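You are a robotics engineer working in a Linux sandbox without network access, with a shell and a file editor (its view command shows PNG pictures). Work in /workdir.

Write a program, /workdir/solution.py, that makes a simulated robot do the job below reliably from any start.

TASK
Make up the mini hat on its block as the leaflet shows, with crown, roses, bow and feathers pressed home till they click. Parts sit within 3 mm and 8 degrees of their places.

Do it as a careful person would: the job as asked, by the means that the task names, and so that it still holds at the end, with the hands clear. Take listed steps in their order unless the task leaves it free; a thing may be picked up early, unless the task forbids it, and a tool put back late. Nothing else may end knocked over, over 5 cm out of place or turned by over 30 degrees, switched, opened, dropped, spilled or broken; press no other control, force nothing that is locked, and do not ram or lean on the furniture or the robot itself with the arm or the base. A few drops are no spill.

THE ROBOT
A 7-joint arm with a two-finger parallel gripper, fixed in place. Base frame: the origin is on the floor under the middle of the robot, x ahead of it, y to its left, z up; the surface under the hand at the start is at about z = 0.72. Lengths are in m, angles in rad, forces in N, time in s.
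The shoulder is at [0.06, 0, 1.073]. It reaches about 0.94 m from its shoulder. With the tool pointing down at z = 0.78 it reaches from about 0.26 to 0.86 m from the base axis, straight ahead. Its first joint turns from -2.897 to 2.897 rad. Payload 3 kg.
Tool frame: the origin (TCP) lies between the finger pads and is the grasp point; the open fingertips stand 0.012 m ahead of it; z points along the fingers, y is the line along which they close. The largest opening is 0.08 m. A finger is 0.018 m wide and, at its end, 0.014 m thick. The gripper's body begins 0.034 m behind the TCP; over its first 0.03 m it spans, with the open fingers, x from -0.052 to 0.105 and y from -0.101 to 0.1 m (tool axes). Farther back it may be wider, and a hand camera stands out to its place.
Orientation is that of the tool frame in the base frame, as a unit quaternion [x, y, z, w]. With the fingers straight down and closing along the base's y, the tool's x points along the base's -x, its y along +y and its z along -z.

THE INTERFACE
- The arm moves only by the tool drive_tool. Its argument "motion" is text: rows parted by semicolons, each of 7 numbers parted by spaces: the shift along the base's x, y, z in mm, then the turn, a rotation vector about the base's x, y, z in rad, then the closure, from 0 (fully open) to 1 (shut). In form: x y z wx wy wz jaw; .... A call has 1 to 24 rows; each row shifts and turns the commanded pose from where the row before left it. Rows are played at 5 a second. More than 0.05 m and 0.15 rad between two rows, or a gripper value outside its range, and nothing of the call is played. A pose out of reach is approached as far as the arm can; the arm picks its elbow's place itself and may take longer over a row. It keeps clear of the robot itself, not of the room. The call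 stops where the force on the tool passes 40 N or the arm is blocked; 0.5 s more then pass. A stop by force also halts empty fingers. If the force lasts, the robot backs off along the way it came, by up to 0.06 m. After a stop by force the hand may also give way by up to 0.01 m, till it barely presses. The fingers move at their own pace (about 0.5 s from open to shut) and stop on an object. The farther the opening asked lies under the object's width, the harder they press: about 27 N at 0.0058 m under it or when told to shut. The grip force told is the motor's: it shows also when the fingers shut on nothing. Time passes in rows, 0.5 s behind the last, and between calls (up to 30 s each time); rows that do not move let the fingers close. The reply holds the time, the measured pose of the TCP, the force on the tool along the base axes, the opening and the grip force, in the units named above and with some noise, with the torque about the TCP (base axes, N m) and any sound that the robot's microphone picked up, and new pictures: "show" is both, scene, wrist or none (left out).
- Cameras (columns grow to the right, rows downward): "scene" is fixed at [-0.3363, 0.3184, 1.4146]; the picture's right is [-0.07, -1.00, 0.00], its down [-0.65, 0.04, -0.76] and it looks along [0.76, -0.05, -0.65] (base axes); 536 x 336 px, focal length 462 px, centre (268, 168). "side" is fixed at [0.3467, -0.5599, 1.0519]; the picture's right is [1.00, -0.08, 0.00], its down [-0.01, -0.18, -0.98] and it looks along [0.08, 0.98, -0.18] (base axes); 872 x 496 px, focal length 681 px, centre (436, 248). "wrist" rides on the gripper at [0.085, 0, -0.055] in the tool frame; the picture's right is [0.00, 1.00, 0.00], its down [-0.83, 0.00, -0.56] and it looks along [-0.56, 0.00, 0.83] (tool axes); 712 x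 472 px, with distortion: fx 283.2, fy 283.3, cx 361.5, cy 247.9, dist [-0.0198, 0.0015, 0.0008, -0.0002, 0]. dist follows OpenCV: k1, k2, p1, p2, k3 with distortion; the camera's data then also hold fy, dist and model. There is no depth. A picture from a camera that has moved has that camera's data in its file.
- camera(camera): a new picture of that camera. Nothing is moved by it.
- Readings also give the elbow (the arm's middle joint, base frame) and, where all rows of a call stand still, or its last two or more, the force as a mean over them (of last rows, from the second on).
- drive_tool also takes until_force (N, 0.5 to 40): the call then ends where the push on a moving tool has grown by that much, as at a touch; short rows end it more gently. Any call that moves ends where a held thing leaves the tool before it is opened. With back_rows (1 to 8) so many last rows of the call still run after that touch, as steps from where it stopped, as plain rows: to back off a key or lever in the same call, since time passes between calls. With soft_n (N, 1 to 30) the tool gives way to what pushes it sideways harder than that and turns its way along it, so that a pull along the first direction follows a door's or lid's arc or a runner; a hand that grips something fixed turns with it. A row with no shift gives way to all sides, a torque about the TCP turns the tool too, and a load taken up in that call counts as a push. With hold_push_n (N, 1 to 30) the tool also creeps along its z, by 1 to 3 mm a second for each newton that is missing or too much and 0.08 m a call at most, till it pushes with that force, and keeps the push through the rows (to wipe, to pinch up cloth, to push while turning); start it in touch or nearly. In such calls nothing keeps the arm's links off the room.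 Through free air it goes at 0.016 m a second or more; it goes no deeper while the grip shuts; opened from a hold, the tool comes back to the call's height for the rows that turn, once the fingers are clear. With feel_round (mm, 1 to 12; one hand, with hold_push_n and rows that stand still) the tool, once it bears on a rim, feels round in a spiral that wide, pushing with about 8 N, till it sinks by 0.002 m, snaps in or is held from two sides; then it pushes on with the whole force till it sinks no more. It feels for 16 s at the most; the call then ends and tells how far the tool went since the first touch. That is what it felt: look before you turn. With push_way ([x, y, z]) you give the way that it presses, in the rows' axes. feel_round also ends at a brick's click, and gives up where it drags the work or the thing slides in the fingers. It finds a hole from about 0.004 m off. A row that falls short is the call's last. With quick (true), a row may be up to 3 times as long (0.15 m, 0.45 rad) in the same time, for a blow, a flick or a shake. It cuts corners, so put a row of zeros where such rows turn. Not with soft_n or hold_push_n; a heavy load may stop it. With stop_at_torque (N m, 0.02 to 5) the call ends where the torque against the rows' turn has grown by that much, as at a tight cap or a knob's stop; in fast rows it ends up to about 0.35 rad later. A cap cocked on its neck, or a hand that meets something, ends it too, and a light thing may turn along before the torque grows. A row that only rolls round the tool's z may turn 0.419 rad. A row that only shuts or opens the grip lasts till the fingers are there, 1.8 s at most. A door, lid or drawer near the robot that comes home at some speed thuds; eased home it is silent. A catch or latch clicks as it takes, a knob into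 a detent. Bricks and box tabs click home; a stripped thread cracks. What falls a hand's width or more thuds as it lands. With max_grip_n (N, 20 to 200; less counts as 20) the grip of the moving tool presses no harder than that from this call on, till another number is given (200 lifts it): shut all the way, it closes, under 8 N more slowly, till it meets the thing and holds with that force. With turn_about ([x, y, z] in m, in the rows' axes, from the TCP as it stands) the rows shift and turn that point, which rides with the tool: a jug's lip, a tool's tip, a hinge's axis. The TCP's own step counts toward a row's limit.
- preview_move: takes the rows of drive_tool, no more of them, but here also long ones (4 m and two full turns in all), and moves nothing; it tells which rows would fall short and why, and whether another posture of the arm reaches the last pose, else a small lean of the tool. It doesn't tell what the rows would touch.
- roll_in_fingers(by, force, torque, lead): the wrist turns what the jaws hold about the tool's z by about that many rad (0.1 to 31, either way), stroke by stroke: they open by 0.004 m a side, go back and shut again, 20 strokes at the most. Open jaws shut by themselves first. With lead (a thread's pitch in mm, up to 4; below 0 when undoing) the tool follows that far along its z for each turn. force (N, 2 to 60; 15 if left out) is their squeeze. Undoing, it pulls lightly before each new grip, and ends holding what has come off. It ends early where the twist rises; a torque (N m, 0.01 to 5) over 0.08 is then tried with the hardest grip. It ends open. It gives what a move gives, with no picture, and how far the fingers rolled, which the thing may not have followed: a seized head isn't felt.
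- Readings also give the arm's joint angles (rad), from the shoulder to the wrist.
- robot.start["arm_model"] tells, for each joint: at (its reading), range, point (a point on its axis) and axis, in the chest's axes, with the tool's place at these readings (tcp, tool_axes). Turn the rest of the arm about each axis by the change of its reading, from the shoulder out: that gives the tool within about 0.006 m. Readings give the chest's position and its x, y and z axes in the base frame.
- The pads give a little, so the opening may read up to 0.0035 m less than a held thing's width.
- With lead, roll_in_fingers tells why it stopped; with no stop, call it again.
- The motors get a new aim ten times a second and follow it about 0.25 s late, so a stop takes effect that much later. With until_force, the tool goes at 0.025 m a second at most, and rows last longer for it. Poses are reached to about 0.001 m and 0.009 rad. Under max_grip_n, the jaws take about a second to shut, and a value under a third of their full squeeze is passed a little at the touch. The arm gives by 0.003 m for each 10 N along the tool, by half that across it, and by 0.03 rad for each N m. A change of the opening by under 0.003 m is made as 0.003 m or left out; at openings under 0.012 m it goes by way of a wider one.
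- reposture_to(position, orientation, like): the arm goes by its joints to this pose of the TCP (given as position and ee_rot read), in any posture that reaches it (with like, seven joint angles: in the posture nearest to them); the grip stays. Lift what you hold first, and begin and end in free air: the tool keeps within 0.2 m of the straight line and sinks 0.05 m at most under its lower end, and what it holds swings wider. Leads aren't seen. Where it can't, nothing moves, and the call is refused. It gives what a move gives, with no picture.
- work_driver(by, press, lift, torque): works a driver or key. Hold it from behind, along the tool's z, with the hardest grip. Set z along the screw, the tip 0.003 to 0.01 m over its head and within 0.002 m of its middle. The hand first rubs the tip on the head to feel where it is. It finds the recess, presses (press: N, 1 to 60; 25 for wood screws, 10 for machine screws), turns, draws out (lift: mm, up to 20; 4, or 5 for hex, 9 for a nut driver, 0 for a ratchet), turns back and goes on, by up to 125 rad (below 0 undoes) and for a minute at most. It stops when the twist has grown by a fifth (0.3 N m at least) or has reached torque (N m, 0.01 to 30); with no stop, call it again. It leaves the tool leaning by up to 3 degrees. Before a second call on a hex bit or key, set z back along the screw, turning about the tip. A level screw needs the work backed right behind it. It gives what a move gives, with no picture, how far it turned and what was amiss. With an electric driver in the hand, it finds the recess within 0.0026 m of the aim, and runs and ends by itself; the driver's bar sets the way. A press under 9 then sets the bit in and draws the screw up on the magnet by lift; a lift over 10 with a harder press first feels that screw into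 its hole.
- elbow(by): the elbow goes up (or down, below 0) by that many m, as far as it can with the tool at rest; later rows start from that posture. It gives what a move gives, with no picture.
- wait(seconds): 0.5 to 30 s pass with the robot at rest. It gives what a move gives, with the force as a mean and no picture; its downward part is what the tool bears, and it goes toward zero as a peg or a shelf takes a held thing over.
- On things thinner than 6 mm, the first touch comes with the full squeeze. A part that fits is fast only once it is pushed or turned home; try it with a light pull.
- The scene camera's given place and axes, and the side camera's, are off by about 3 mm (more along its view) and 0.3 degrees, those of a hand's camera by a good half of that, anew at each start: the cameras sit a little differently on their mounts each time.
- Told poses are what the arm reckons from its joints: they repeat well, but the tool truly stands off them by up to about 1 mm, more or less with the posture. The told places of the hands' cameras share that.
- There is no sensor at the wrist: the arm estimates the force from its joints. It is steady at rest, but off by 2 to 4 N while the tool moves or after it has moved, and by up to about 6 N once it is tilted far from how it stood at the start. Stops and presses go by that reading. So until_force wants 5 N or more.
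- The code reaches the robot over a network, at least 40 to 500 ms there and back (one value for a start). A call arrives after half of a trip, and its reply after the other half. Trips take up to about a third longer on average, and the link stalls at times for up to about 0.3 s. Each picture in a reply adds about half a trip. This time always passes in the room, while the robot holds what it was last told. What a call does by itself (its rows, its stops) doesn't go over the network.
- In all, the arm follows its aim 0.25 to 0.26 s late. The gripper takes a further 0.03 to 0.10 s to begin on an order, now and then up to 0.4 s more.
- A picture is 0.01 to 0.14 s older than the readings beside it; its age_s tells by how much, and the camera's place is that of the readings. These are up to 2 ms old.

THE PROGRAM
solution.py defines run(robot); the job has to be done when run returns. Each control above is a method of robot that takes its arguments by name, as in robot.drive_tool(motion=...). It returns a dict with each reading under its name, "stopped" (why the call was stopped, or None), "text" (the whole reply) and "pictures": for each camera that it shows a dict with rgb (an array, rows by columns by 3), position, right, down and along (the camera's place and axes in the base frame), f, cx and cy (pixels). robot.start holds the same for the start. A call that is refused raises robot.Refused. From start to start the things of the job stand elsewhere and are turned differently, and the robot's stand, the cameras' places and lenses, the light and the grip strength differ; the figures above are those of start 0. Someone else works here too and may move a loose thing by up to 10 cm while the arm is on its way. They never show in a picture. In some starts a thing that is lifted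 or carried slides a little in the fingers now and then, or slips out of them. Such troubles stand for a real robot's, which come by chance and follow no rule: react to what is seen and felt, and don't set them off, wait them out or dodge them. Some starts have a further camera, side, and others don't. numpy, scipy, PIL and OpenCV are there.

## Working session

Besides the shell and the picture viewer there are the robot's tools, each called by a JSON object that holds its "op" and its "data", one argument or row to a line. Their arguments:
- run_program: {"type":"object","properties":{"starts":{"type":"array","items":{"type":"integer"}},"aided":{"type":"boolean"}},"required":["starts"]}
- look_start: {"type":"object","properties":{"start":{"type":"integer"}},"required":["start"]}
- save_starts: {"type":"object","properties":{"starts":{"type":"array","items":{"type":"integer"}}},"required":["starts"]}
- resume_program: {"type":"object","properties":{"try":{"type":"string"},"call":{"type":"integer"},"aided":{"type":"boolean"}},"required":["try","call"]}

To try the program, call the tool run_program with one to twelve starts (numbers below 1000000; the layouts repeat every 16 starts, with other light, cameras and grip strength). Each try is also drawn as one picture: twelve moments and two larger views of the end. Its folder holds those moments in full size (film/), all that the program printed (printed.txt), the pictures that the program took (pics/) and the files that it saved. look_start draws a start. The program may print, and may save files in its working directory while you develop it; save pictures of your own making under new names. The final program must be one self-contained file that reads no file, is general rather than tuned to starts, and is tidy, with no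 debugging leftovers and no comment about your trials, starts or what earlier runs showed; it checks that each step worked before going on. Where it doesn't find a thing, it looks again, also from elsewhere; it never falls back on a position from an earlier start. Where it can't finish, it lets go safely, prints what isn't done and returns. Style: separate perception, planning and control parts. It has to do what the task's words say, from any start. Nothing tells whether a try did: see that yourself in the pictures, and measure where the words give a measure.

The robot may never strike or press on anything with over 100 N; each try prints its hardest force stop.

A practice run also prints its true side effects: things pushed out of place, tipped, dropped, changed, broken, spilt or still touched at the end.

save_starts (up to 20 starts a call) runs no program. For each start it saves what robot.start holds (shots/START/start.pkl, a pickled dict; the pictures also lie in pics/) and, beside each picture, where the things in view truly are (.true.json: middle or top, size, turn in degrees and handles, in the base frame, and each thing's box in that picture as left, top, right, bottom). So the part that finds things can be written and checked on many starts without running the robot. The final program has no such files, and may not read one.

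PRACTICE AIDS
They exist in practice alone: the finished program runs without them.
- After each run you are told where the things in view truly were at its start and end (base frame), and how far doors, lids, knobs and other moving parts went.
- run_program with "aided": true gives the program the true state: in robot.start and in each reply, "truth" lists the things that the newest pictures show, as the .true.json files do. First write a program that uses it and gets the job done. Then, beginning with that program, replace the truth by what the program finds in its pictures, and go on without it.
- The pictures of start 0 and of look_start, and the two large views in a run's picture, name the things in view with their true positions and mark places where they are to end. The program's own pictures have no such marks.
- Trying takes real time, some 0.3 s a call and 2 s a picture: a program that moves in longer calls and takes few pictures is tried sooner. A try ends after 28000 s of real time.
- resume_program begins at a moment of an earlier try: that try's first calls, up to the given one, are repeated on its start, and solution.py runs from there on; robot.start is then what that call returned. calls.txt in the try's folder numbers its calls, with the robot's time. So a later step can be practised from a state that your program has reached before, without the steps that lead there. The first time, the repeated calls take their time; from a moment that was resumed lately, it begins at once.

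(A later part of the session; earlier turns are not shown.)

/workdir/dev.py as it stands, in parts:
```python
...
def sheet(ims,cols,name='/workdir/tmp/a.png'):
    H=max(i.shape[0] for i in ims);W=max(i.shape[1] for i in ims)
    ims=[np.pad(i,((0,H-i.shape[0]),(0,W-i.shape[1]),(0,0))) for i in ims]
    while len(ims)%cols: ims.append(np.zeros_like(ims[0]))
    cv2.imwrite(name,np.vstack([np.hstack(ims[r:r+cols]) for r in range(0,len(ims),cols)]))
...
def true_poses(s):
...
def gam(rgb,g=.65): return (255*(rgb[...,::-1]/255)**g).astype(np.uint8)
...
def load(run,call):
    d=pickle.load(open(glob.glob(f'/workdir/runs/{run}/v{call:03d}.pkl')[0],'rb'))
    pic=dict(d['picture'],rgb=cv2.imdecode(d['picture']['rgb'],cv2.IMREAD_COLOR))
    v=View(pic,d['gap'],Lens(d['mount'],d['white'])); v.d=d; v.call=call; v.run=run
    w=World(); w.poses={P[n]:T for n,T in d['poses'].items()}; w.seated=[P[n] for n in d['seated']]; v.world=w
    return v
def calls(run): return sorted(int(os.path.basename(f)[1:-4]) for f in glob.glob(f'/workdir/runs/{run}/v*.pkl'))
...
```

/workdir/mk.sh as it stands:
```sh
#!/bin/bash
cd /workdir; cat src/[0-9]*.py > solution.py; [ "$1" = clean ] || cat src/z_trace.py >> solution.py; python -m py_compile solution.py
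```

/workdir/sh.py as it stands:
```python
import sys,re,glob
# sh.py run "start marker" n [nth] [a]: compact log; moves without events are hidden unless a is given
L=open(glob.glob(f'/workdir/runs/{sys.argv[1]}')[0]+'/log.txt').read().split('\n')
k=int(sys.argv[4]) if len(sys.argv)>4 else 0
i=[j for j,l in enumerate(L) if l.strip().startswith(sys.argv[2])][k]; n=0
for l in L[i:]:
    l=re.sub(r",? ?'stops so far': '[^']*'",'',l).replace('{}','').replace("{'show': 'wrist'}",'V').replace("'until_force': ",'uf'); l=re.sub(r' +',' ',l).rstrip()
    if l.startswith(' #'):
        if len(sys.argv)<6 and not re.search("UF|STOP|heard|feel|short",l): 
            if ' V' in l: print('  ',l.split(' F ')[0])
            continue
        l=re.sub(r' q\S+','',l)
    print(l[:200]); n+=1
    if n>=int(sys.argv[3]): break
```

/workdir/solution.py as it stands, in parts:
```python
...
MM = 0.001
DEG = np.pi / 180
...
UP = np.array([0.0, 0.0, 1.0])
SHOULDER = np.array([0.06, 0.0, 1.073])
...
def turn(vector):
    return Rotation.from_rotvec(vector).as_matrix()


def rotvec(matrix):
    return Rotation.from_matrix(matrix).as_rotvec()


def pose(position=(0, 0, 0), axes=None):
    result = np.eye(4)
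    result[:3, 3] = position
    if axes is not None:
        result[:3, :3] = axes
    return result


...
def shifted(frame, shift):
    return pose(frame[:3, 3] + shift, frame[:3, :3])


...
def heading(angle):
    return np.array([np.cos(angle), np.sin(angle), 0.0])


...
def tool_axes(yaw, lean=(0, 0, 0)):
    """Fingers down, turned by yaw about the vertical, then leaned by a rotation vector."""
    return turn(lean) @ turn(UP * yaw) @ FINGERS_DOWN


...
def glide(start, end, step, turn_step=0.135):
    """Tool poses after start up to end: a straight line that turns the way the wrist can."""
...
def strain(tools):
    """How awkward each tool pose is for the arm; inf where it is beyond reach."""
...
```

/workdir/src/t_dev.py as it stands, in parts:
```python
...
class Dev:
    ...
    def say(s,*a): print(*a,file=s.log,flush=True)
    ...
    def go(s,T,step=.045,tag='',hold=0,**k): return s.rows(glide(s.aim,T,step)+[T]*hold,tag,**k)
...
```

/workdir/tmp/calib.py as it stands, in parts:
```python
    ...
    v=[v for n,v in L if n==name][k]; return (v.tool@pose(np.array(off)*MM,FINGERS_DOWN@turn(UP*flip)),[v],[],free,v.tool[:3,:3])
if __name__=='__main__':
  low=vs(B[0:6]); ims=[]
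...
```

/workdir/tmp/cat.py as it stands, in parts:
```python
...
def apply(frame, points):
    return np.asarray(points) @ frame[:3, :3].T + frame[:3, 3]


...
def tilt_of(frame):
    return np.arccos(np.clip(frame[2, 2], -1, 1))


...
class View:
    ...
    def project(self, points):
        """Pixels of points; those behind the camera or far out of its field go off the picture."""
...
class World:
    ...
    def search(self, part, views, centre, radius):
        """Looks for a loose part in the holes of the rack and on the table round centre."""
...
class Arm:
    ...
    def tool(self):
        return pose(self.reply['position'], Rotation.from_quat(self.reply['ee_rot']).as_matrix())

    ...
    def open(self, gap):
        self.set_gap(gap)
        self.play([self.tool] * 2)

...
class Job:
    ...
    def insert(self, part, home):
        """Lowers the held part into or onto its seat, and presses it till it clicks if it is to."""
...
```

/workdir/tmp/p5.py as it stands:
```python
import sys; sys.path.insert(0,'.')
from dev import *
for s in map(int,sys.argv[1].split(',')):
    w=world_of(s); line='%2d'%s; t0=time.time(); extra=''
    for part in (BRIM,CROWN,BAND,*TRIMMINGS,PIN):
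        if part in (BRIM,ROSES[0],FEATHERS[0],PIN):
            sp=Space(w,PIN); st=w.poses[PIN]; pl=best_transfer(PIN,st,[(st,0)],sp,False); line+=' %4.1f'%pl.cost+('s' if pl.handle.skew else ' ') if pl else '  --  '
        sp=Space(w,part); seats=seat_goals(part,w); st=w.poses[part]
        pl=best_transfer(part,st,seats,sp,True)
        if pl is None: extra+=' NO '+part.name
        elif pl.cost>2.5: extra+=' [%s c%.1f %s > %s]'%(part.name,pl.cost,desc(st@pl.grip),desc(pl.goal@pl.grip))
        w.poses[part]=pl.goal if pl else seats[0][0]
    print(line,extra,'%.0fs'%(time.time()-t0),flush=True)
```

```bash
cd /workdir && python sh.py 035_start48 "> mount pin" 95 | cut -c1-190
```

```text
> mount pink rose
 plan pink rose cost 0.5 h[ 0. 0. 11.] grip [0. 0. 6.] at [559.1 190.8 781.2 y27 l0] to [332.3 245.3 778.9 y-53 l0] (1.1s)
> take pink rose
    #150 220s [559.4 190.3 831.7 y27 l0]
 confirm pink rose True [558.1 191.2 764.3 y-42.3 t0.0] m0.57(s0.61 c0.86 n56) err(-0.9 2.2 0.3) true y-43 t0 (0.1s)
    #156 228s [557.9 190.7 810.8 y27 l0]
 held pink rose m0.64(s0.81 c0.62 n61) d[ 0.5 -0. 0. ] r[-0. -0.5 -0. ]; m0.64(s0.82 c0.61 n60) d[ 0.3 -0. 0.1] r[ 0. -1.1 0.2]; err(0.4 2.4 0.3) true y-43 t0
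> line_up pink rose
    #160 234s [331.7 245.3 803.7 y-53 l1]
 held pink rose m0.69(s0.72 c0.91 n60) d[0.3 0.1 0. ] r[-0. -0.1 0. ]; m0.74(s0.77 c0.92 n59) d[0.1 0. 0.2] r[ 0.5 -0.9 -0. ]; err(-0.8 1.5 -0.2) true y-101 t0
 confirm brim True [374.6 214.5 747.8 y-100.7 t0.3] m0.62(s0.71 c0.76 n254) err(-0.4 1.5 0.0) true y-101 t0 (0.1s)
> insert pink rose
 find_hole [-0.1 0.3 -0. ] (0.0s)
 #163 239s [332.2 244.9 778.7 y-53 l1] F [-2.7, 0.7, 5.6] g26.1 {uf7} {'heard': 'snap'}
> release
    #166 242s [331.9 244.7 827.1 y-52 l1]
 confirm_seated pink rose True [331.9 244.9 763.1 y-100.8 t0.5] off [-0.5 0. 1.2] m0.60(s0.62 c0.94 n57) err(-1.1 0.9 1.1) true y-101 t0 (0.1s)
> mount yellow rose
 plan yellow rose cost 0.5 h[ 0. 0. 11.] grip [0. 0. 6.] at [517.5 145.9 781.2 y75 l0] to [324.1 201.8 779.0 y-3 l0] (0.5s)
> take yellow rose
    #170 248s [518.8 145.2 831.8 y75 l0]
 confirm yellow rose True [517.8 146.5 764.3 y-42.3 t0.0] m0.64(s0.66 c0.94 n56) err(-0.2 1.5 0.3) true y-43 t0 (0.1s)
    #176 256s [517.4 146.3 811.9 y75 l0]
 held yellow rose m0.77(s0.85 c0.81 n60) d[ 0.5 -0.1 0.1] r[-0. -0.2 -0. ]; m0.79(s0.87 c0.83 n58) d[ 0.1 -0. 0.4] r[-0.1 -1.2 0.1]; err(-0.2 1.1 0.1) true y-43 t0
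> line_up yellow rose
    #180 262s [324.3 201.6 804.7 y-3 l1]
 held yellow rose m0.71(s0.76 c0.86 n58) d[ 0.2 0.2 -0.1] r[-0.1 -0.2 0. ]; m0.72(s0.79 c0.84 n59) d[ 0.8 0.1 -0.6] r[-0.4 -0.1 -0. ]; err(-1.6 1.3 0.0) true y-101 t1
 confirm brim True [374.7 214.7 747.8 y-101.0 t0.3] m0.59(s0.68 c0.74 n246) err(-0.4 1.7 0.0) true y-101 t0 (0.1s)
> insert yellow rose
 find_hole [-0.3 -0.2 -0. ] (0.0s)
 #183 267s [323.0 201.6 780.3 y-4 l1] F [-3.2, 1.6, 3.7] g25.6 {uf7} UF {'heard': 'snap'}
> release
    #186 270s [323.7 202.1 830.8 y-3 l1]
 confirm_seated yellow rose True [323.3 201.5 763.5 y-101.2 t0.5] off [-0.9 -0.7 1.5] m0.58(s0.61 c0.91 n57) err(-0.8 0.5 1.5) true y-101 t0 (0.1s)
> mount bow
> withdraw
 plan bow cost 0.6 h[0. 0. 9.] grip [0. 0. 8.] at [602.7 150.7 781.2 y122 l0] to [351.8 168.1 779.2 y49 l0] (0.2s)
> take bow
    #193 281s [602.5 150.1 830.2 y122 l0]
 confirm bow True [602.7 149.9 764.3 y-42.4 t0.0] m0.67(s0.70 c0.91 n60) err(-0.3 0.9 0.1) true y-43 t0 (0.1s)
    #199 289s [602.8 150.3 810.8 y122 l0]
 held bow m0.57(s0.61 c0.89 n29) d[ 0.4 0.1 -0.1] r[ 0. -0.6 0.1]; m0.70(s0.78 c0.79 n39) d[ 0.5 -0.1 -0.3] r[-0.2 -2. 1.5]; err(1.3 1.5 -0.4) true y-42 t3
> line_up bow
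    #203 294s [352.2 168.5 803.4 y51 l2]
 held bow m0.79(s0.81 c0.94 n39) d[0. 0. 0.1] r[-0. 0.4 0.3]; m0.83(s0.85 c0.96 n38) d[-0.1 0. 0.3] r[-0.6 0.5 0.6]; err(0.2 -0.1 -0.1) true y-100 t3
 confirm brim True [374.7 214.5 747.8 y-101.4 t0.3] m0.61(s0.69 c0.76 n214) err(-0.3 1.5 -0.0) true y-101 t0 (0.1s)
> insert bow
 #205 298s [351.2 168.1 785.3 y50 l1] F [1.4, 2.3, 1.9] g11.5 {uf5} UF
 #208 301s [351.2 169.3 785.9 y51 l2] F [-0.9, 0.0, 2.2] g11.5 {uf5} UF
 #211 304s [352.1 169.0 785.7 y51 l2] F [0.4, 2.3, 1.7] g11.5 {uf5} UF
 find_hole [ 1. -1.6 -0. ] (0.0s)
 #215 309s [351.9 167.0 779.4 y51 l2] F [1.1, -0.3, -1.7] g11.4 {uf7} UF {'heard': 'snap'}
> release
    #218 312s [352.0 166.8 828.8 y51 l2]
 confirm_seated bow True [352.1 166.1 763.9 y-100.6 t0.4] off [ 0.5 -1.9 1.7] m0.63(s0.65 c0.95 n59) err(0.1 0.1 1.7) true y-99 t0 (0.1s)
> mount left feather
> withdraw
 plan left feather cost 0.4 h[ 3. 0. 52.] grip [0. 0. 0.] at [641.8 278.0 816.2 y113 l0] to [411.6 247.7 814.1 y43 l0] (0.0s)
> take left feather
    #224 320s [642.2 277.4 866.3 y113 l0]
 confirm left feather True [639.9 280.2 764.2 y-42.2 t0.0] m0.56(s0.64 c0.76 n98) err(0.3 3.3 0.4) true y-43 t0 (0.1s)
    #230 328s [642.4 278.0 846.2 y113 l0]
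 held left feather m0.60(s0.68 c0.79 n166) d[-0. 0. -0.] r[-0. -0. -0.4]; m0.59(s0.66 c0.79 n166) d[ 0.1 -0.1 -0.1] r[-0.3 -0. 0.2]; err(-0.7 2.9 0.3) true y-42 t0
> line_up left feather
    #234 333s [412.2 248.0 839.3 y43 l0]
 held left feather m0.62(s0.70 c0.79 n165) d[ 0. -0.1 0. ] r[-0.1 0. 0.8]; m0.65(s0.73 c0.81 n163) d[-0.2 -0.1 0.2] r[-0.3 0.1 1.2]; err(0.5 1.5 0.3) true y-102 t0
 confirm brim True [374.7 214.3 747.8 y-100.3 t0.3] m0.50(s0.60 c0.70 n205) err(-0.3 1.3 0.0) true y-101 t0 (0.1s)
> insert left feather
 find_hole [ 0.3 -0.5 -0. ] (0.0s)
 #237 338s [411.4 247.0 814.6 y45 l0] F [-0.6, 1.0, 5.0] g2.9 {uf7} {'heard': 'snap'}
> release
    #240 341s [410.8 247.5 863.4 y45 l0]
 confirm_seated left feather True [411.9 251.0 763.1 y-100.1 t0.2] off [0.3 0.1 1. ] m0.45(s0.49 c0.87 n99) err(-0.3 1.9 0.2) true y-100 t0 (0.1s)
> mount right feather
 plan right feather cost 0.3 h[ 3. 0. 52.] grip [0. 0. 0.] at [685.7 237.3 816.2 y116 l0] to [395.7 164.3 814.4 y54 l0] (0.0s)
> take right feather
    #245 346s [685.7 237.1 866.9 y116 l0]
 confirm right feather True [683.2 239.3 764.3 y-42.0 t0.0] m0.27(s0.53 c0.26 n87) err(-0.3 2.5 0.4) true y-43 t0 (0.1s)
    #251 354s [685.2 237.2 846.4 y117 l0]
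 held right feather m0.57(s0.68 c0.70 n166) d[ 0.1 -0. 0. ] r[0. 0.1 0.1]; m0.52(s0.62 c0.71 n152) d[ 0.2 -0.1 0.5] r[-0.2 -0.2 1. ]; err(-0.2 2.3 0.4) true y-42 t0
> line_up right feather
    #255 359s [396.2 163.8 841.0 y54 l0]
 held right feather m0.57(s0.70 c0.66 n169) d[0. 0.1 0. ] r[-0.1 0. -0.2]; m0.57(s0.69 c0.67 n168) d[-0.1 -0. -0.1] r[-0.4 0.3 0.9]; err(0.5 1.6 -0.4) true y-101 t0
 confirm brim True [375.2 214.3 747.9 y-101.5 t0.3] m0.56(s0.65 c0.75 n174) err(0.2 1.3 0.1) true y-101 t0 (0.1s)
> insert right feather
 find_hole [-0.3 -0.6 -0. ] (0.0s)
 #258 364s [395.0 163.6 814.8 y52 l0] F [1.0, -0.1, -0.6] g2.9 {uf7} UF {'heard': 'snap'}
> release
    #261 367s [394.7 163.5 864.5 y52 l0]
 confirm_seated right feather True [395.0 166.7 762.9 y-101.8 t0.2] off [-0.9 -0. 0.5] m0.41(s0.60 c0.47 n98) err(-0.5 1.7 0.1) true y-102 t0 (0.1s)
> mount pin
> withdraw
 #264 preview short: row 12, 14, 15, 16 (row 12: the arm would meet the robot's body; short by 0.039 m and 0.593 rad; another posture of the arm reaches the last
 #266 preview short: row 15, 16, 17 (row 15: the arm would meet the robot's body; short by 0.015 m and 0.244 rad; another posture of the arm reaches the last pos
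 #268 preview short: row 15, 16, 17 (row 15: joint 2, 7 at its end (1 is at the shoulder); short by 0.039 m and 0.698 rad; another posture of the arm reaches the
 #270 preview short: row 14, 15, 16 (row 14: joint 2, 7 at its end (1 is at the shoulder); short by 0.006 m and 0.105 rad; another posture of the arm reaches the
 #272 preview short: row 15, 16, 17 (row 15: joint 2, 7 at its end (1 is at the shoulder); short by 0.024 m and 0.401 rad; another posture of the arm reaches the
 plan None (3.1s)
> stage pin
 plan None (0.0s)
> find pin
    #277 393s [363.9 469.2 895.1 y0 l0]
    #280 396s [442.7 473.4 894.7 y76 l0]
    #283 402s [332.8 546.3 895.5 y-76 l0]
 search pin [392.4 512.1 727.7 y-116.2 t81.5] m0.67 (1.4s)
!! pin: the hand has no way to take it
> mount pin
 #284 preview short: row 17, 18 (row 17: the arm would meet the robot's body; short by 0.1 m and 0.017 rad; another posture of the arm reaches the last pose)
 #286 preview short: row 18, 19 (row 18: the arm would meet the robot's body; short by 0.099 m and 0.0 rad; another posture of the arm reaches the last pose)
 plan pin cost 7.4 h[0. 0. 0.] grip [-5. 0. 8.] at [391.3 509.9 736.6 y187 l44] to [370.2 221.0 816.1 y-92 l37] (1.7s)
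> take pin
 #291 415s [392.7 509.7 833.1 y187 l44] F [-1.4, 0.8, 1.1] g28.8 {'out of reach, approached as far as the arm can': 'row 4 (row 4: joint 6 at its end (1 is at the shoulder); short by 0.01 m 
 #292 415s [392.8 510.6 829.5 y187 l44] F [-0.9, 2.4, 0.6] g28.8 {'out of reach, approached as far as the arm can': 'row 1 (row 1: joint 6 at its end (1 is at the shoulder); short by 0.012 m
 #293 416s [393.1 510.9 825.9 y187 l44] F [-1.3, 2.7, 0.8] g28.8 {'out of reach, approached as far as the arm can': 'row 1 (row 1: joint 6 at its end (1 is at the shoulder); short by 0.011 m
 #294 417s [392.8 511.1 823.6 y187 l44] F [-1.1, 2.5, 0.5] g28.8 {'out of reach, approached as far as the arm can': 'row 1 (row 1: joint 6 at its end (1 is at the shoulder); short by 0.017 m
!! pin: a pose is out of reach
> mount pin
> withdraw
```

```bash
cd /workdir && python sh.py 035_start48 "!! pin: a pose" 80 | cut -c1-230 | grep -v "^   " | sed 's/(1 is at the shoulder)//g; s/out of reach, approached as far as the arm can/OOR/' | head -70
```

```text
!! pin: a pose is out of reach
> mount pin
> withdraw
 #298 preview short: row 2, 3, 8 (row 2: joint 6 at its end ; short by 0.098 m and 0.0 rad; another posture of the arm reaches the last pos
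 #299 preview short: row 2, 3 (row 2: joint 6 at its end ; short by 0.098 m and 0.0 rad; another posture of the arm reaches the last pose)
 plan None (0.9s)
> stage pin
 plan pin cost 5.3 h[0. 0. 0.] grip [-0. 0. 8.] at [392.4 512.1 735.7 y7 l1] to [234.5 510.8 735.7 y109 l1] (0.6s)
> take pin
 confirm pin True [392.0 511.9 727.7 y-114.7 t81.5] m0.80(s0.83 c0.94 n59) err(-0.8 1.6 0.1) true y-23 t82 (0.1s)
 held pin m0.64(s0.72 c0.79 n46) d[0.4 0.1 0. ] r[ 0. -1.7 0.5]; m0.62(s0.70 c0.79 n47) d[ 1. 0.1 -0.4] r[-0. -1. 0.5]; err(-1.2 1.6 1.1) true y-23 t82
> set_down
> release
 confirm pin True [235.6 511.2 728.1 y1.2 t81.7] m0.73(s0.81 c0.80 n59) err(-0.7 0.8 0.5) true y92 t82 (0.1s)
 plan pin cost 4.4 h[0. 0. 0.] grip [-5. 0. 8.] at [239.0 511.3 736.6 y-69 l51] to [367.7 217.5 816.9 y-62 l31] (0.5s)
> take pin
 confirm pin True [235.7 510.7 728.0 y1.4 t81.7] m0.74(s0.77 c0.91 n77) err(-0.6 0.3 0.5) true y92 t82 (0.1s)
 held pin m0.60(s0.66 c0.83 n85) d[-0.2 -0.2 -0. ] r[ 0. 0.1 -0.1]; m0.71(s0.78 c0.83 n82) d[-2.6 -0.2 1.8] r[ 0.1 -4.8 -0.1]; err(0.5 0.2 -3.9) true y92 t82
> line_up pin
 held pin m0.66(s0.77 c0.73 n81) d[0.3 0.2 0.1] r[-0.1 1.1 1.5]; m0.68(s0.81 c0.70 n86) d[0.2 0.1 0.1] r[-0.6 7.9 1. ]; err(2.3 -0.6 0.4) true y78 t6
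 confirm crown True [374.7 212.9 751.8 y-57.2 t0.5] m0.75(s0.78 c0.94 n79) err(0.5 0.7 -0.2) true y134 t0 (0.1s)
> insert pin
 #330 491s [364.9 217.6 848.5 y-61 l28] F [0.6, 0.9, 1.0] g13.3 {uf5} UF
 #333 495s [365.7 216.7 848.5 y-61 l27] F [-0.4, 1.4, 1.0] g13.3 {uf5} UF
 #336 498s [362.8 216.8 848.5 y-62 l28] F [-1.1, 1.4, 1.0] g13.3 {uf5} UF
 #339 502s [364.2 215.4 848.2 y-61 l28] F [-0.8, 0.2, 0.9] g13.3 {uf5} UF
 #342 505s [366.9 216.7 848.3 y-61 l27] F [0.5, 1.6, 0.9] g13.3 {uf5} UF
 #345 509s [363.6 218.2 848.0 y-62 l28] F [-2.0, 0.4, 1.2] g13.3 {uf5} UF
 #348 512s [366.1 215.7 848.1 y-61 l27] F [-1.0, 0.5, 2.6] g13.3 {uf5} UF
 #351 516s [365.9 218.4 848.0 y-62 l28] F [-0.2, 2.1, 1.6] g13.3 {uf5} UF
 #354 519s [365.0 216.8 848.0 y-61 l28] F [-1.9, 1.5, 1.4] g13.3 {uf5} UF
 #357 522s [368.2 215.9 847.6 y-61 l28] F [-1.8, 1.2, 0.9] g13.3 {uf5} UF
 #360 526s [362.9 218.2 847.8 y-61 l27] F [-1.8, 0.5, 1.3] g13.3 {uf5} UF
 #363 529s [367.1 215.0 847.6 y-61 l27] F [0.0, 0.1, 1.4] g13.3 {uf5} UF
!! pin: its tip did not find the hole
> line_up pin
 held pin m0.53(s0.62 c0.73 n80) d[-0. 0. -0.1] r[ 0.2 0.3 -3.9]; m0.55(s0.64 c0.74 n80) d[ 0.5 0.1 -0.3] r[ 1.5 1.3 -1.9]; err(4.4 -1.0 -0.3) true y79 t12
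 confirm crown True [374.2 213.1 752.1 y-57.3 t0.5] m0.79(s0.80 c0.96 n79) err(0.1 1.0 0.1) true y134 t0 (0.1s)
> insert pin
 #369 537s [364.4 218.2 847.6 y-65 l28] F [0.3, 2.4, 0.2] g13.3 {uf5} UF
 #372 540s [365.7 216.6 847.3 y-65 l28] F [-0.5, 1.8, 0.4] g13.3 {uf5} UF
 #375 544s [364.7 217.1 847.3 y-65 l28] F [-1.5, 0.7, 0.7] g13.4 {uf5} UF
 #378 547s [366.1 218.7 846.9 y-65 l28] F [-0.5, 0.8, 0.3] g13.4 {uf5} UF
 #381 551s [363.0 217.7 847.0 y-65 l28] F [-0.6, 2.5, 2.1] g13.4 {uf5} UF
 #384 554s [367.3 217.0 846.6 y-65 l28] F [-0.6, 0.9, -0.1] g13.4 {uf5} UF
 #387 558s [363.6 218.3 846.3 y-65 l28] F [-0.4, 0.5, 2.0] g13.4 {uf5} UF
 #390 561s [364.3 215.7 846.2 y-65 l28] F [-1.6, 0.3, -0.3] g13.4 {uf5} UF
 #393 564s [364.2 219.7 845.9 y-65 l28] F [-0.4, 1.8, 0.8] g13.4 {uf5} UF
 #396 568s [367.0 215.0 845.8 y-65 l28] F [-0.1, 0.3, 2.9] g13.4 {uf5} UF
 #399 572s [365.8 217.4 845.5 y-65 l28] F [-0.3, 1.4, 1.0] g13.4 {uf5} UF
 #402 575s [361.5 218.7 845.0 y-65 l28] F [-0.6, 0.5, 1.0] g13.4 {uf5} UF
!! pin: its tip did not find the hole
> line_up pin
 held pin m0.66(s0.76 c0.74 n83) d[-0. 0.1 0. ] r[ 0.3 0.5 -4.7]; m0.73(s0.84 c0.75 n84) d[-1.5 0.1 0.9] r[ 1.7 2.7 -2.2]; err(7.6 -3.0 -1.4) true y76 t22
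 confirm crown True [374.2 213.4 752.2 y-57.8 t0.5] m0.82(s0.83 c0.97 n78) err(0.0 1.2 0.2) true y134 t0 (0.1s)
 held pin m0.69(s0.80 c0.75 n83) d[0. 0.1 0. ] r[ 0. 0.3 -0.6]; m0.74(s0.85 c0.75 n84) d[-1.4 0.1 0.8] r[ 0.2 2.1 -0.3]; err(7.2 -3.0 -1.6) true y72 t22
 confirm crown True [373.9 213.3 752.3 y-58.0 t0.5] m0.72(s0.74 c0.96 n79) err(-0.3 1.2 0.3) true y134 t0 (0.1s)
> insert pin
 #410 585s [364.4 217.6 844.9 y-71 l29] F [-0.2, 0.0, 0.6] g13.4 {uf5} UF
 #413 588s [364.7 218.2 844.8 y-71 l28] F [-1.3, 1.1, 2.3] g13.4 {uf5} UF
 #416 592s [364.1 218.9 844.4 y-71 l29] F [-2.4, 1.4, 2.2] g13.4 {uf5} UF
 #419 595s [366.1 217.5 843.8 y-71 l29] F [-1.3, 1.6, -0.5] g13.4 {uf5} UF
 find_hole [ 1.4 -0.8 -0. ] (0.0s)
 #420 596s [366.3 217.7 843.0 y-71 l29] F [-0.5, 1.4, 1.1] g13.4 {uf7} UF
> release
 confirm_seated pin True [375.4 212.5 807.7 y-27.9 t0.6] off [ 1.9 -0.4 -0.6] m0.57(s0.81 c0.49 n31) err(12.6 -5.4 -11.8) true y62 t78 (0.1s)
> withdraw
 #424 601s [365.9 218.1 914.9 y-71 l29] F [-1.1, 0.0, -2.2] g21.4 {'OOR': "row 2 (row 2: the arm would meet the robot's body; short by 0.007 m and 0.0 rad)"}
 #425 602s [365.8 217.8 917.0 y-71 l29] F [-0.7, -0.5, -1.8] g21.4 {'OOR': "row 1 (row 1: the arm would meet the robot's body; short by 0.011 m and 0.0 rad)"
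 #426 603s [365.8 217.9 917.8 y-71 l29] F [-1.2, 0.1, -1.7] g21.4 {'OOR': "row 1 (row 1: the arm would meet the robot's body; short by 0.012 m and 0.0 rad)"}
```

```bash
cd /workdir && grep -n "" runs/035_start48/calls.txt | sed -n '258,268p' | cut -c1-420; grep -E "#(26[0-4]) " runs/035_start48/log.txt | cut -c1-200; python tmp/p5.py 0
```

```text
258:258 364.4 s drive_tool
259:259 365.3 s drive_tool
260:260 366.6 s drive_tool
261:261 367.4 s drive_tool
262:262 369.5 s drive_tool
263:263 370.7 s reposture_to
264:264 371.3 s preview_move
265:265 371.3 s preview_move
266:266 371.8 s preview_move
267:267 371.9 s preview_move
268:268 372.3 s preview_move
   #260 367s [394.5 163.3 864.6 y52 l0] F [1.0, 1.1, -1.2] g13.8 q-0.31    
   #261 367s [394.7 163.5 864.5 y52 l0] F [1.0, 1.3, -1.0] g13.8 q-0.31  {'show': 'wrist'}  
   #262 370s [394.8 164.1 965.4 y52 l0] F [0.5, 0.8, -1.7] g13.8 q-0.26    
   #263 371s [394.7 164.0 966.0 y52 l0] F [1.3, 1.9, 0.6] g13.8 q-0.07 reposture_to   
   #264 preview short: row 12, 14, 15, 16 (row 12: the arm would meet the robot's body; short by 0.039 m and 0.593 rad; another posture of the arm reaches the last
 0  0.8   0.8   0.8   0.8   [pin c6.2 r0.61 y190 t37 > r0.38 y-61 t45] 10s
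```

```bash
cd /workdir && cat > tmp/pin.py <<'E'
import re,glob,sys
for f in sum((sorted(glob.glob(f'runs/{p}*/log.txt')) for p in sys.argv[1:]),[]):
    L=open(f).read().split('\n'); out=[]
    for i,l in enumerate(L):
        if l.startswith('> insert pin') and 'pink' not in l:
            plan=[x for x in L[:i] if x.startswith('  plan pin c')][-1]; held=[x for x in L[:i] if x.startswith('  held pin m')][-2:]
            j=next(k for k in range(i+1,len(L)) if L[k].startswith(('>','!!','END'))); seg=L[i:j]
            n=sum(' UF' in x and "'until_force': 5" in x for x in seg); fh=[x for x in seg if 'find_hole' in x]
            m=re.search(r'cost (\S+).*grip (\[.*?\]) at \[.* (y\S+ l\d+)\] to \[.* (y\S+ l\d+)\]',plan)
            hs=[]
            for h in held:
                q=re.match(r'  held pin m([\d.]+).*?r\[(.*?)\]; m([\d.]+).*?d\[(.*?)\] r\[(.*?)\];.*t(\d+)$',h)
                hs.append('%s/%s ry%s t%s'%(q[1],q[3],q[2].split()[1],q[6]) if q else '?')
            g=[re.search(r' g(\S+)',x)[1] for x in seg if ' g' in x][0]
            print(f[5:-8],*m.groups(),'g'+g,'|',*hs,'| miss',n,fh[0].split('(')[0][12:] if fh else 'NONE','UF7' if any(' UF' in x and "'until_force': 7" in x for x in seg) else '')
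E
python tmp/pin.py 024 026 033 035 | sed 's/  */ /g'
```

```text
024_start11 4.8 [-5. 0. 8.] y122 l45 y-61 l37 g13.2 | 0.73/0.70 ry0.9 t82 0.66/0.67 ry0.9 t0 | miss 0 [-0.4 0.1 -0. ] 
024_start12 4.5 [-5. 0. 8.] y116 l44 y46 l37 g12.9 | 0.53/0.60 ry-1.2 t82 0.58/0.48 ry-0.4 t3 | miss 2 [-0.7 -1.7 -0. ] 
024_start5 4.8 [-5. 0. 8.] y117 l50 y-45 l31 g12.9 | 0.82/0.88 ry1.8 t82 0.67/0.71 ry-0.2 t0 | miss 0 [ 0.5 0.7 -0. ] 
026_start18 5.1 [-4. 0. 8.] y-56 l37 y-62 l45 g12.9 | 0.62/0.63 ry-0.1 t82 0.61/0.65 ry0.8 t0 | miss 0 [ 0.2 0.1 -0. ] 
026_start23 4.2 [-5. 0. 8.] y-47 l44 y62 l37 g12.9 | 0.70/0.71 ry1.3 t82 0.62/0.65 ry1.6 t0 | miss 0 [-0.1 0.3 -0. ] 
026_start24 4.2 [-5. 0. 8.] y53 l45 y64 l37 g12.9 | 0.59/0.71 ry0.6 t82 0.53/0.58 ry0.3 t2 | miss 1 [ 0.3 -0.6 -0. ] 
026_start29 4.7 [-5. 0. 8.] y61 l44 y62 l37 g13.1 | 0.82/0.86 ry0.9 t82 0.54/0.57 ry2.1 t1 | miss 3 [ 0.3 -2.3 -0. ] 
033_start36 4.4 [-5. 0. 8.] y-55 l50 y-46 l31 g13.0 | 0.60/0.63 ry1.1 t82 0.52/0.58 ry0.9 t0 | miss 3 [-1.7 -0.9 -0. ] 
033_start37 4.8 [-5. 0. 8.] y93 l51 y-47 l31 g12.9 | 0.55/0.62 ry1.5 t82 0.66/0.72 ry-0.1 t1 | miss 0 [-0.1 -0.2 -0. ] 
033_start42 4.6 [-5. 0. 8.] y63 l45 y61 l37 g12.9 | 0.72/0.75 ry0.6 t82 0.52/0.54 ry2.4 t0 | miss 2 [-0.1 -1.2 -0. ] 
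033_start43 4.6 [-5. 0. 8.] y123 l44 y-60 l37 g13.0 | 0.63/0.66 ry0.6 t82 0.63/0.67 ry0.1 t1 | miss 1 [-0.9 0.4 -0. ] 
033_start46 4.4 [-5. 0. 8.] y38 l44 y-46 l37 g13.0 | 0.63/0.57 ry1.1 t82 0.67/0.69 ry0.1 t1 | miss 1 [-0.9 0.4 -0. ] 
033_start47 4.6 [-5. 0. 8.] y112 l45 y-59 l37 g12.9 | 0.62/0.64 ry0.7 t82 0.68/0.70 ry2.4 t0 | miss 0 [ 0.1 0.1 -0. ] 
035_start48 4.4 [-5. 0. 8.] y-69 l51 y-62 l31 g13.3 | 0.60/0.71 ry0.1 t82 0.66/0.68 ry1.1 t6 | miss 12 NONE 
035_start48 4.4 [-5. 0. 8.] y-69 l51 y-62 l31 g13.3 | 0.66/0.68 ry1.1 t6 0.53/0.55 ry0.3 t12 | miss 12 NONE 
035_start48 4.4 [-5. 0. 8.] y-69 l51 y-62 l31 g13.4 | 0.66/0.73 ry0.5 t22 0.69/0.74 ry0.3 t22 | miss 4 [ 1.4 -0.8 -0. ] UF7
035_start50 4.4 [-5. 0. 8.] y-60 l44 y-47 l37 g13.5 | 0.59/0.48 ry1.2 t82 0.56/0.57 ry1. t0 | miss 2 [-1.4 0.7 -0. ] 
035_start55 4.6 [-4. 0. 8.] y-73 l37 y63 l45 g13.2 | 0.64/0.68 ry-0.6 t82 0.55/0.61 ry0.1 t1 | miss 0 [-0.2 -0.1 -0. ] 
035_start57 4.1 [-5. 0. 8.] y93 l45 y-46 l37 g13.2 | 0.61/0.69 ry1.1 t82 0.54/0.61 ry1. t2 | miss 5 [-0.3 -1.8 -0. ] 
035_start60 4.3 [-5. 0. 8.] y113 l44 y47 l37 g13.2 | 0.60/0.70 ry0.5 t83 0.63/0.69 ry1.2 t2 | miss 0 [-0. 0.2 -0. ] 
035_start61 4.2 [-5. 0. 8.] y65 l45 y62 l37 g13.0 | 0.69/0.70 ry-0.4 t82 0.58/0.67 ry2.5 t1 | miss 3 [-0.3 -0.9 -0. ] 
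```

```bash
cd /workdir && cat > tmp/pv.py <<'E'
import sys; sys.path.insert(0,'/workdir')
from dev import *
def pin_views(*pats):
    out=[]
    for run in sum((sorted(glob.glob(f'runs/{p}*')) for p in pats),[]):
        run=os.path.basename(run)
        for c in calls(run)[-12:]:
            v=load(run,c)
            if v.d['held']=='pin' and tilt_of(v.tool@v.d['in_hand'])<.5: out.append(v)
    return out
if __name__=='__main__':
    ims=[]
    for v in pin_views('035','033')[:15]:
        T=v.tool@v.d['in_hand']; uv=v.project(apply(T,[(0,0,-.045),(0,0,0)])); c=uv[0]; k=2.2
        M=np.array([[k,0,130-c[0]*k],[0,k,95-c[1]*k]]); im=cv2.warpAffine(gam(v.rgb),M,(260,330),flags=cv2.INTER_CUBIC)
        for dx in (-22,14): cv2.line(im,(130+dx,95),(138+dx,95),(0,0,255))
        cv2.putText(im,'%s %d'%(v.run[-2:],v.call),(2,12),0,.4,(0,0,255)); ims.append(im)
    sheet(ims,5)
E
python tmp/pv.py
```

```text
(no output)
```

View /workdir/tmp/a.png

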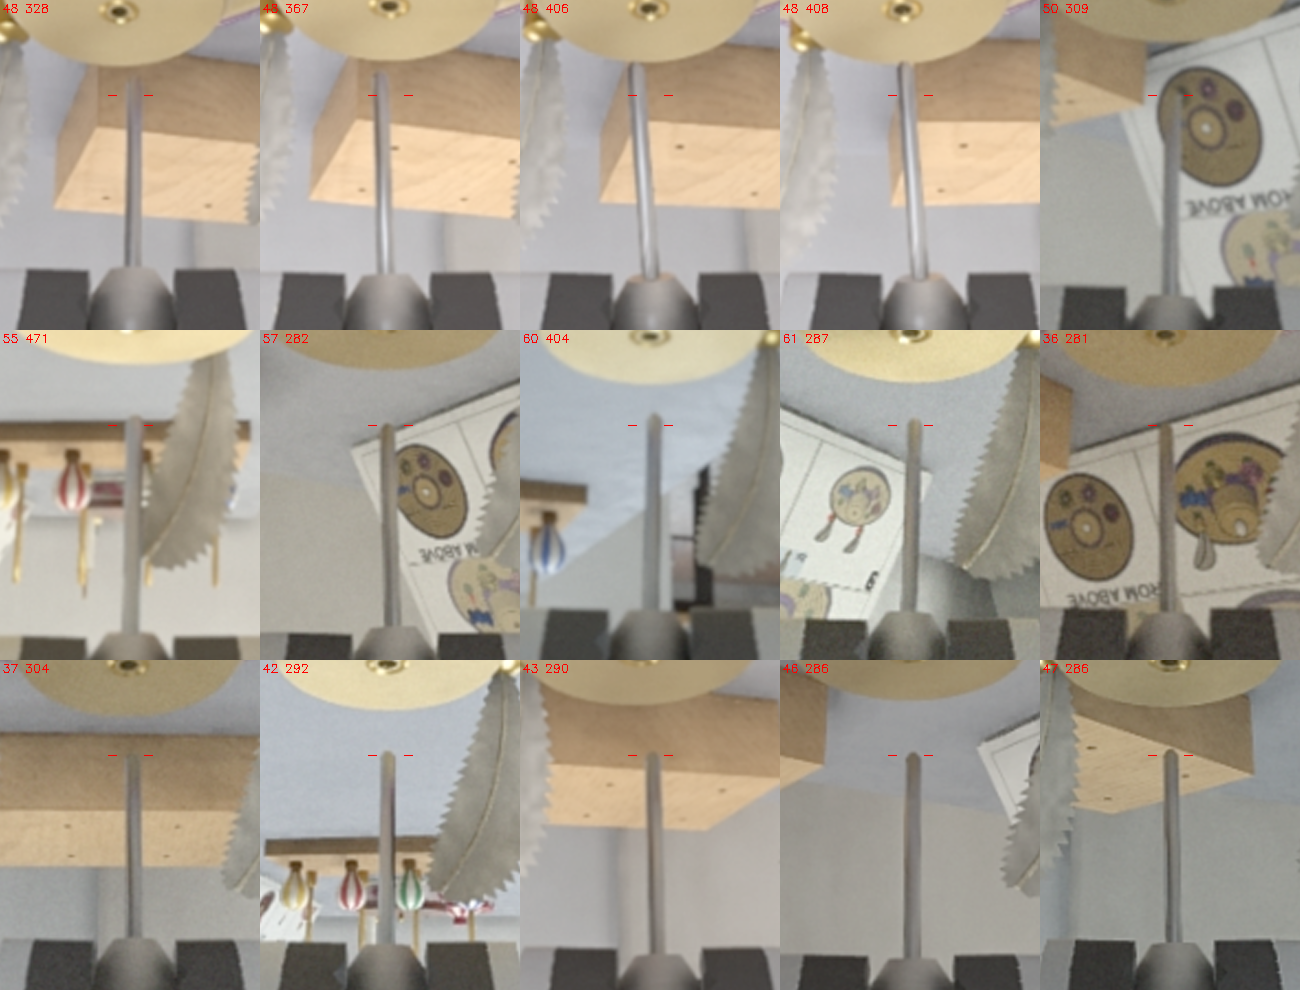

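```bash
cd /workdir && cat > src/t_near.py <<'E'
def run(robot):
    d=Dev(robot); b=.55; S=SHOULDER*(1,1,0)
    d.go(pose(S+heading(b)*.48+UP*1.0,tool_axes(b+.75)))
    q=np.array(d.last['joint angles']); 
    try: d.last=robot.reposture_to(position=list(d.last['position']),orientation=list(d.last['ee_rot']),like=list(q+(q[2],0,-q[2],0,0,0,0))); d.aim=d.tool
    except robot.Refused: pass
    d.say(d.last['joint angles'])
    for z,leans,rs in ((.89,(31,45),(.30,.35,.40,.46,.55)),(.79,(-37,-50),(.35,.42,.50,.60))):
      for lean in leans:
        for r in rs:
            line=''
            for yaw in range(-105,196,15):
                A=tool_axes(b+yaw*DEG)@turn((0,-lean*DEG,0)); T=pose(S+heading(b)*r+UP*z,A)
                corners=[T,shifted(T,-UP*.06)]
                tools=[t for leg in zip([d.tool,*corners],corners) for t in glide(*leg,.3,.7)]
                rows=[(*(n-o)[:3,3]/MM,*rotvec(n[:3,:3]@o[:3,:3].T),0) for o,n in zip([d.tool,*tools],tools)]
                rep=robot.preview_move(motion=';'.join(' '.join('%.5f'%v for v in row) for row in rows))
                w=str(rep.get('would fall short',''))
                c='.' if not w else 'B' if "body" in w else w.split('joint ')[1][0] if 'joint ' in w else '?'
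                st=strain(T); line+=' %s%s'%(c,'x' if np.isinf(st) else min(9,int(st-abs(lean)/30)))
            d.say('lean %3d r%.2f'%(lean,r),line, 'hand side', np.sign(-A[:3,2]@A[:3,0]*0+(-A[:2,2]@A[:2,0])))
    d.say('              ',*['%2d'%(y//15) for y in range(-105,196,15)])
E
cat src/[0-5]*.py src/t_dev.py src/t_near.py > solution.py
```

```text
(no output)
```

{"op": "run_program", "data": {
  "starts": [0],
  "aided": true
}}

```text
start 0: the program ran to its end; ended at 28 s after 380 calls; force stops 0; side effects: none; picture: runs/036_start0/film.png
truly, at the start (base frame, m): hat block middle [0.374, 0.213, 0.749], turned -43.0 degrees; straw hat brim middle [0.195, 0.391, 0.729], turned -80.0 degrees; hat band middle [0.275, 0.565, 0.726], turned 63.0 degrees; pearl hatpin middle [0.4, 0.526, 0.725], turned -23.0 degrees; straw hat crown middle [0.53, 0.323, 0.743], turned -170.0 degrees; hat feather middle [0.645, 0.273, 0.799], turned -43.0 degrees; hat rose middle [0.562, 0.104, 0.769], turned -43.0 degrees; hat rose middle [0.559, 0.189, 0.769], turned -43.0 degrees; hat rose middle [0.518, 0.145, 0.769], turned -43.0 degrees; hat bow middle [0.603, 0.149, 0.768], turned -43.0 degrees; hat feather middle [0.689, 0.232, 0.799], turned -43.0 degrees; trimmings block middle [0.601, 0.191, 0.742], turned -43.0 degrees
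truly, at the end (base frame, m): hat block middle [0.374, 0.213, 0.749], turned -43.0 degrees; straw hat brim middle [0.195, 0.391, 0.729], turned -80.0 degrees; hat band middle [0.275, 0.565, 0.726], turned 63.0 degrees; pearl hatpin middle [0.4, 0.526, 0.725], turned -23.0 degrees; straw hat crown middle [0.53, 0.323, 0.743], turned -170.0 degrees; hat feather middle [0.645, 0.273, 0.799], turned -43.0 degrees; hat rose middle [0.562, 0.104, 0.769], turned -43.0 degrees; hat rose middle [0.559, 0.189, 0.769], turned -43.0 degrees; hat rose middle [0.518, 0.145, 0.769], turned -43.0 degrees; hat bow middle [0.603, 0.149, 0.768], turned -43.0 degrees; hat feather middle [0.689, 0.232, 0.799], turned -43.0 degrees; trimmings block middle [0.601, 0.191, 0.742], turned -43.0 degrees; mini hat leaflet middle [0.579, 0.537, 0.853], turned -45.0 degrees
```

```bash
cd /workdir && ./mk.sh; tail -n +2 runs/036_start0/log.txt | cut -c1-150; python - <<'E'
from dev import *
print([round(float(np.linalg.norm((true_poses(s)['block'][:3,3]-SHOULDER)[:2])),2) for s in range(16)])
E
```

```text
[0.476, -0.11, 0.075, 2.393, 0.007, 0.859, -0.752]
lean  31 r0.30  .x .x Bx 4x Bx 4x Bx Bx .x 4x 4x .x .x .x .0 .0 .0 .0 .0 .0 .0 hand side 1.0
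lean  31 r0.35  .x .0 .0 .x Bx .x .x .x .x .x .x .x .0 .0 .0 .0 .0 .0 .0 .0 .0 hand side 1.0
lean  31 r0.40  .x .0 .0 .0 .0 .x .x .x .x .x .0 .0 .0 .0 .0 .0 .0 .0 .0 .0 .0 hand side 1.0
lean  31 r0.46  .x .0 .0 .0 .0 .0 .0 .0 .0 .0 .0 .0 .0 .0 .0 .0 .0 .0 .0 .0 .0 hand side 1.0
lean  31 r0.55  .x .0 .0 .0 .0 .0 .0 .0 .0 .0 .0 .0 .0 .0 .0 .0 .0 .0 .0 .0 .0 hand side 1.0
lean  45 r0.30  Bx Bx Bx Bx 4x Bx Bx 4x .x .x 4x .x .x .0 .0 .0 .0 .0 .0 .0 .0 hand side 1.0
lean  45 r0.35  .x .x B0 Bx Bx 4x Bx .x .x .x .x .x .0 .0 .0 .0 .0 .0 .0 .0 .0 hand side 1.0
lean  45 r0.40  .x .x .0 .0 .x 6x .x .x .x .x .x .0 .0 .0 .0 .0 .0 .0 .0 .0 .0 hand side 1.0
lean  45 r0.46  .x .0 .0 .0 .0 .1 .2 .2 .2 .1 .0 .0 .0 .0 .0 .0 .0 .0 .0 .0 .0 hand side 1.0
lean  45 r0.55  .x .0 .0 .0 .0 .0 .1 .1 .1 .0 .0 .0 .0 .0 .0 .0 .0 .0 .0 .0 .0 hand side 1.0
lean -37 r0.35  .0 .0 .0 .0 .0 .0 .0 .0 .0 .0 .0 .0 .0 .0 .0 .x .x .x .x 5x .x hand side -1.0
lean -37 r0.42  .0 .0 .0 .0 .0 .0 .0 .0 .0 .0 .0 .0 .0 .0 .0 .0 .0 .1 .3 .3 .3 hand side -1.0
lean -37 r0.50  .0 .0 .0 .0 .0 .0 .0 .0 .0 .0 .0 .0 .0 .0 .0 .0 .0 .1 .1 .2 .2 hand side -1.0
lean -37 r0.60  .0 .0 .0 .0 .0 .0 .0 .0 .0 .0 .0 .0 .0 .0 .0 .0 .0 .0 .0 .1 .1 hand side -1.0
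lean -50 r0.35  .0 .0 .0 .0 .0 .0 .0 .0 .0 .0 .0 .0 .0 .0 .0 .0 .x .x .x 59 Bx hand side -1.0
lean -50 r0.42  .0 .0 .0 .0 .0 .0 .0 .0 .0 .0 .0 .0 .0 .0 .0 .0 .1 .4 .5 57 26 hand side -1.0
lean -50 r0.50  .0 .0 .0 .0 .0 .0 .0 .0 .0 .0 .0 .0 .0 .0 .0 .0 .1 .2 .4 55 .4 hand side -1.0
lean -50 r0.60  .0 .0 .0 .0 .0 .0 .0 .0 .0 .0 .0 .0 .0 .0 .0 .0 .0 .1 .2 .3 .2 hand side -1.0
               -7 -6 -5 -4 -3 -2 -1  0  1  2  3  4  5  6  7  8  9 10 11 12 13
[0.38, 0.56, 0.53, 0.48, 0.54, 0.47, 0.4, 0.51, 0.48, 0.65, 0.4, 0.5, 0.62, 0.58, 0.64, 0.48]
```

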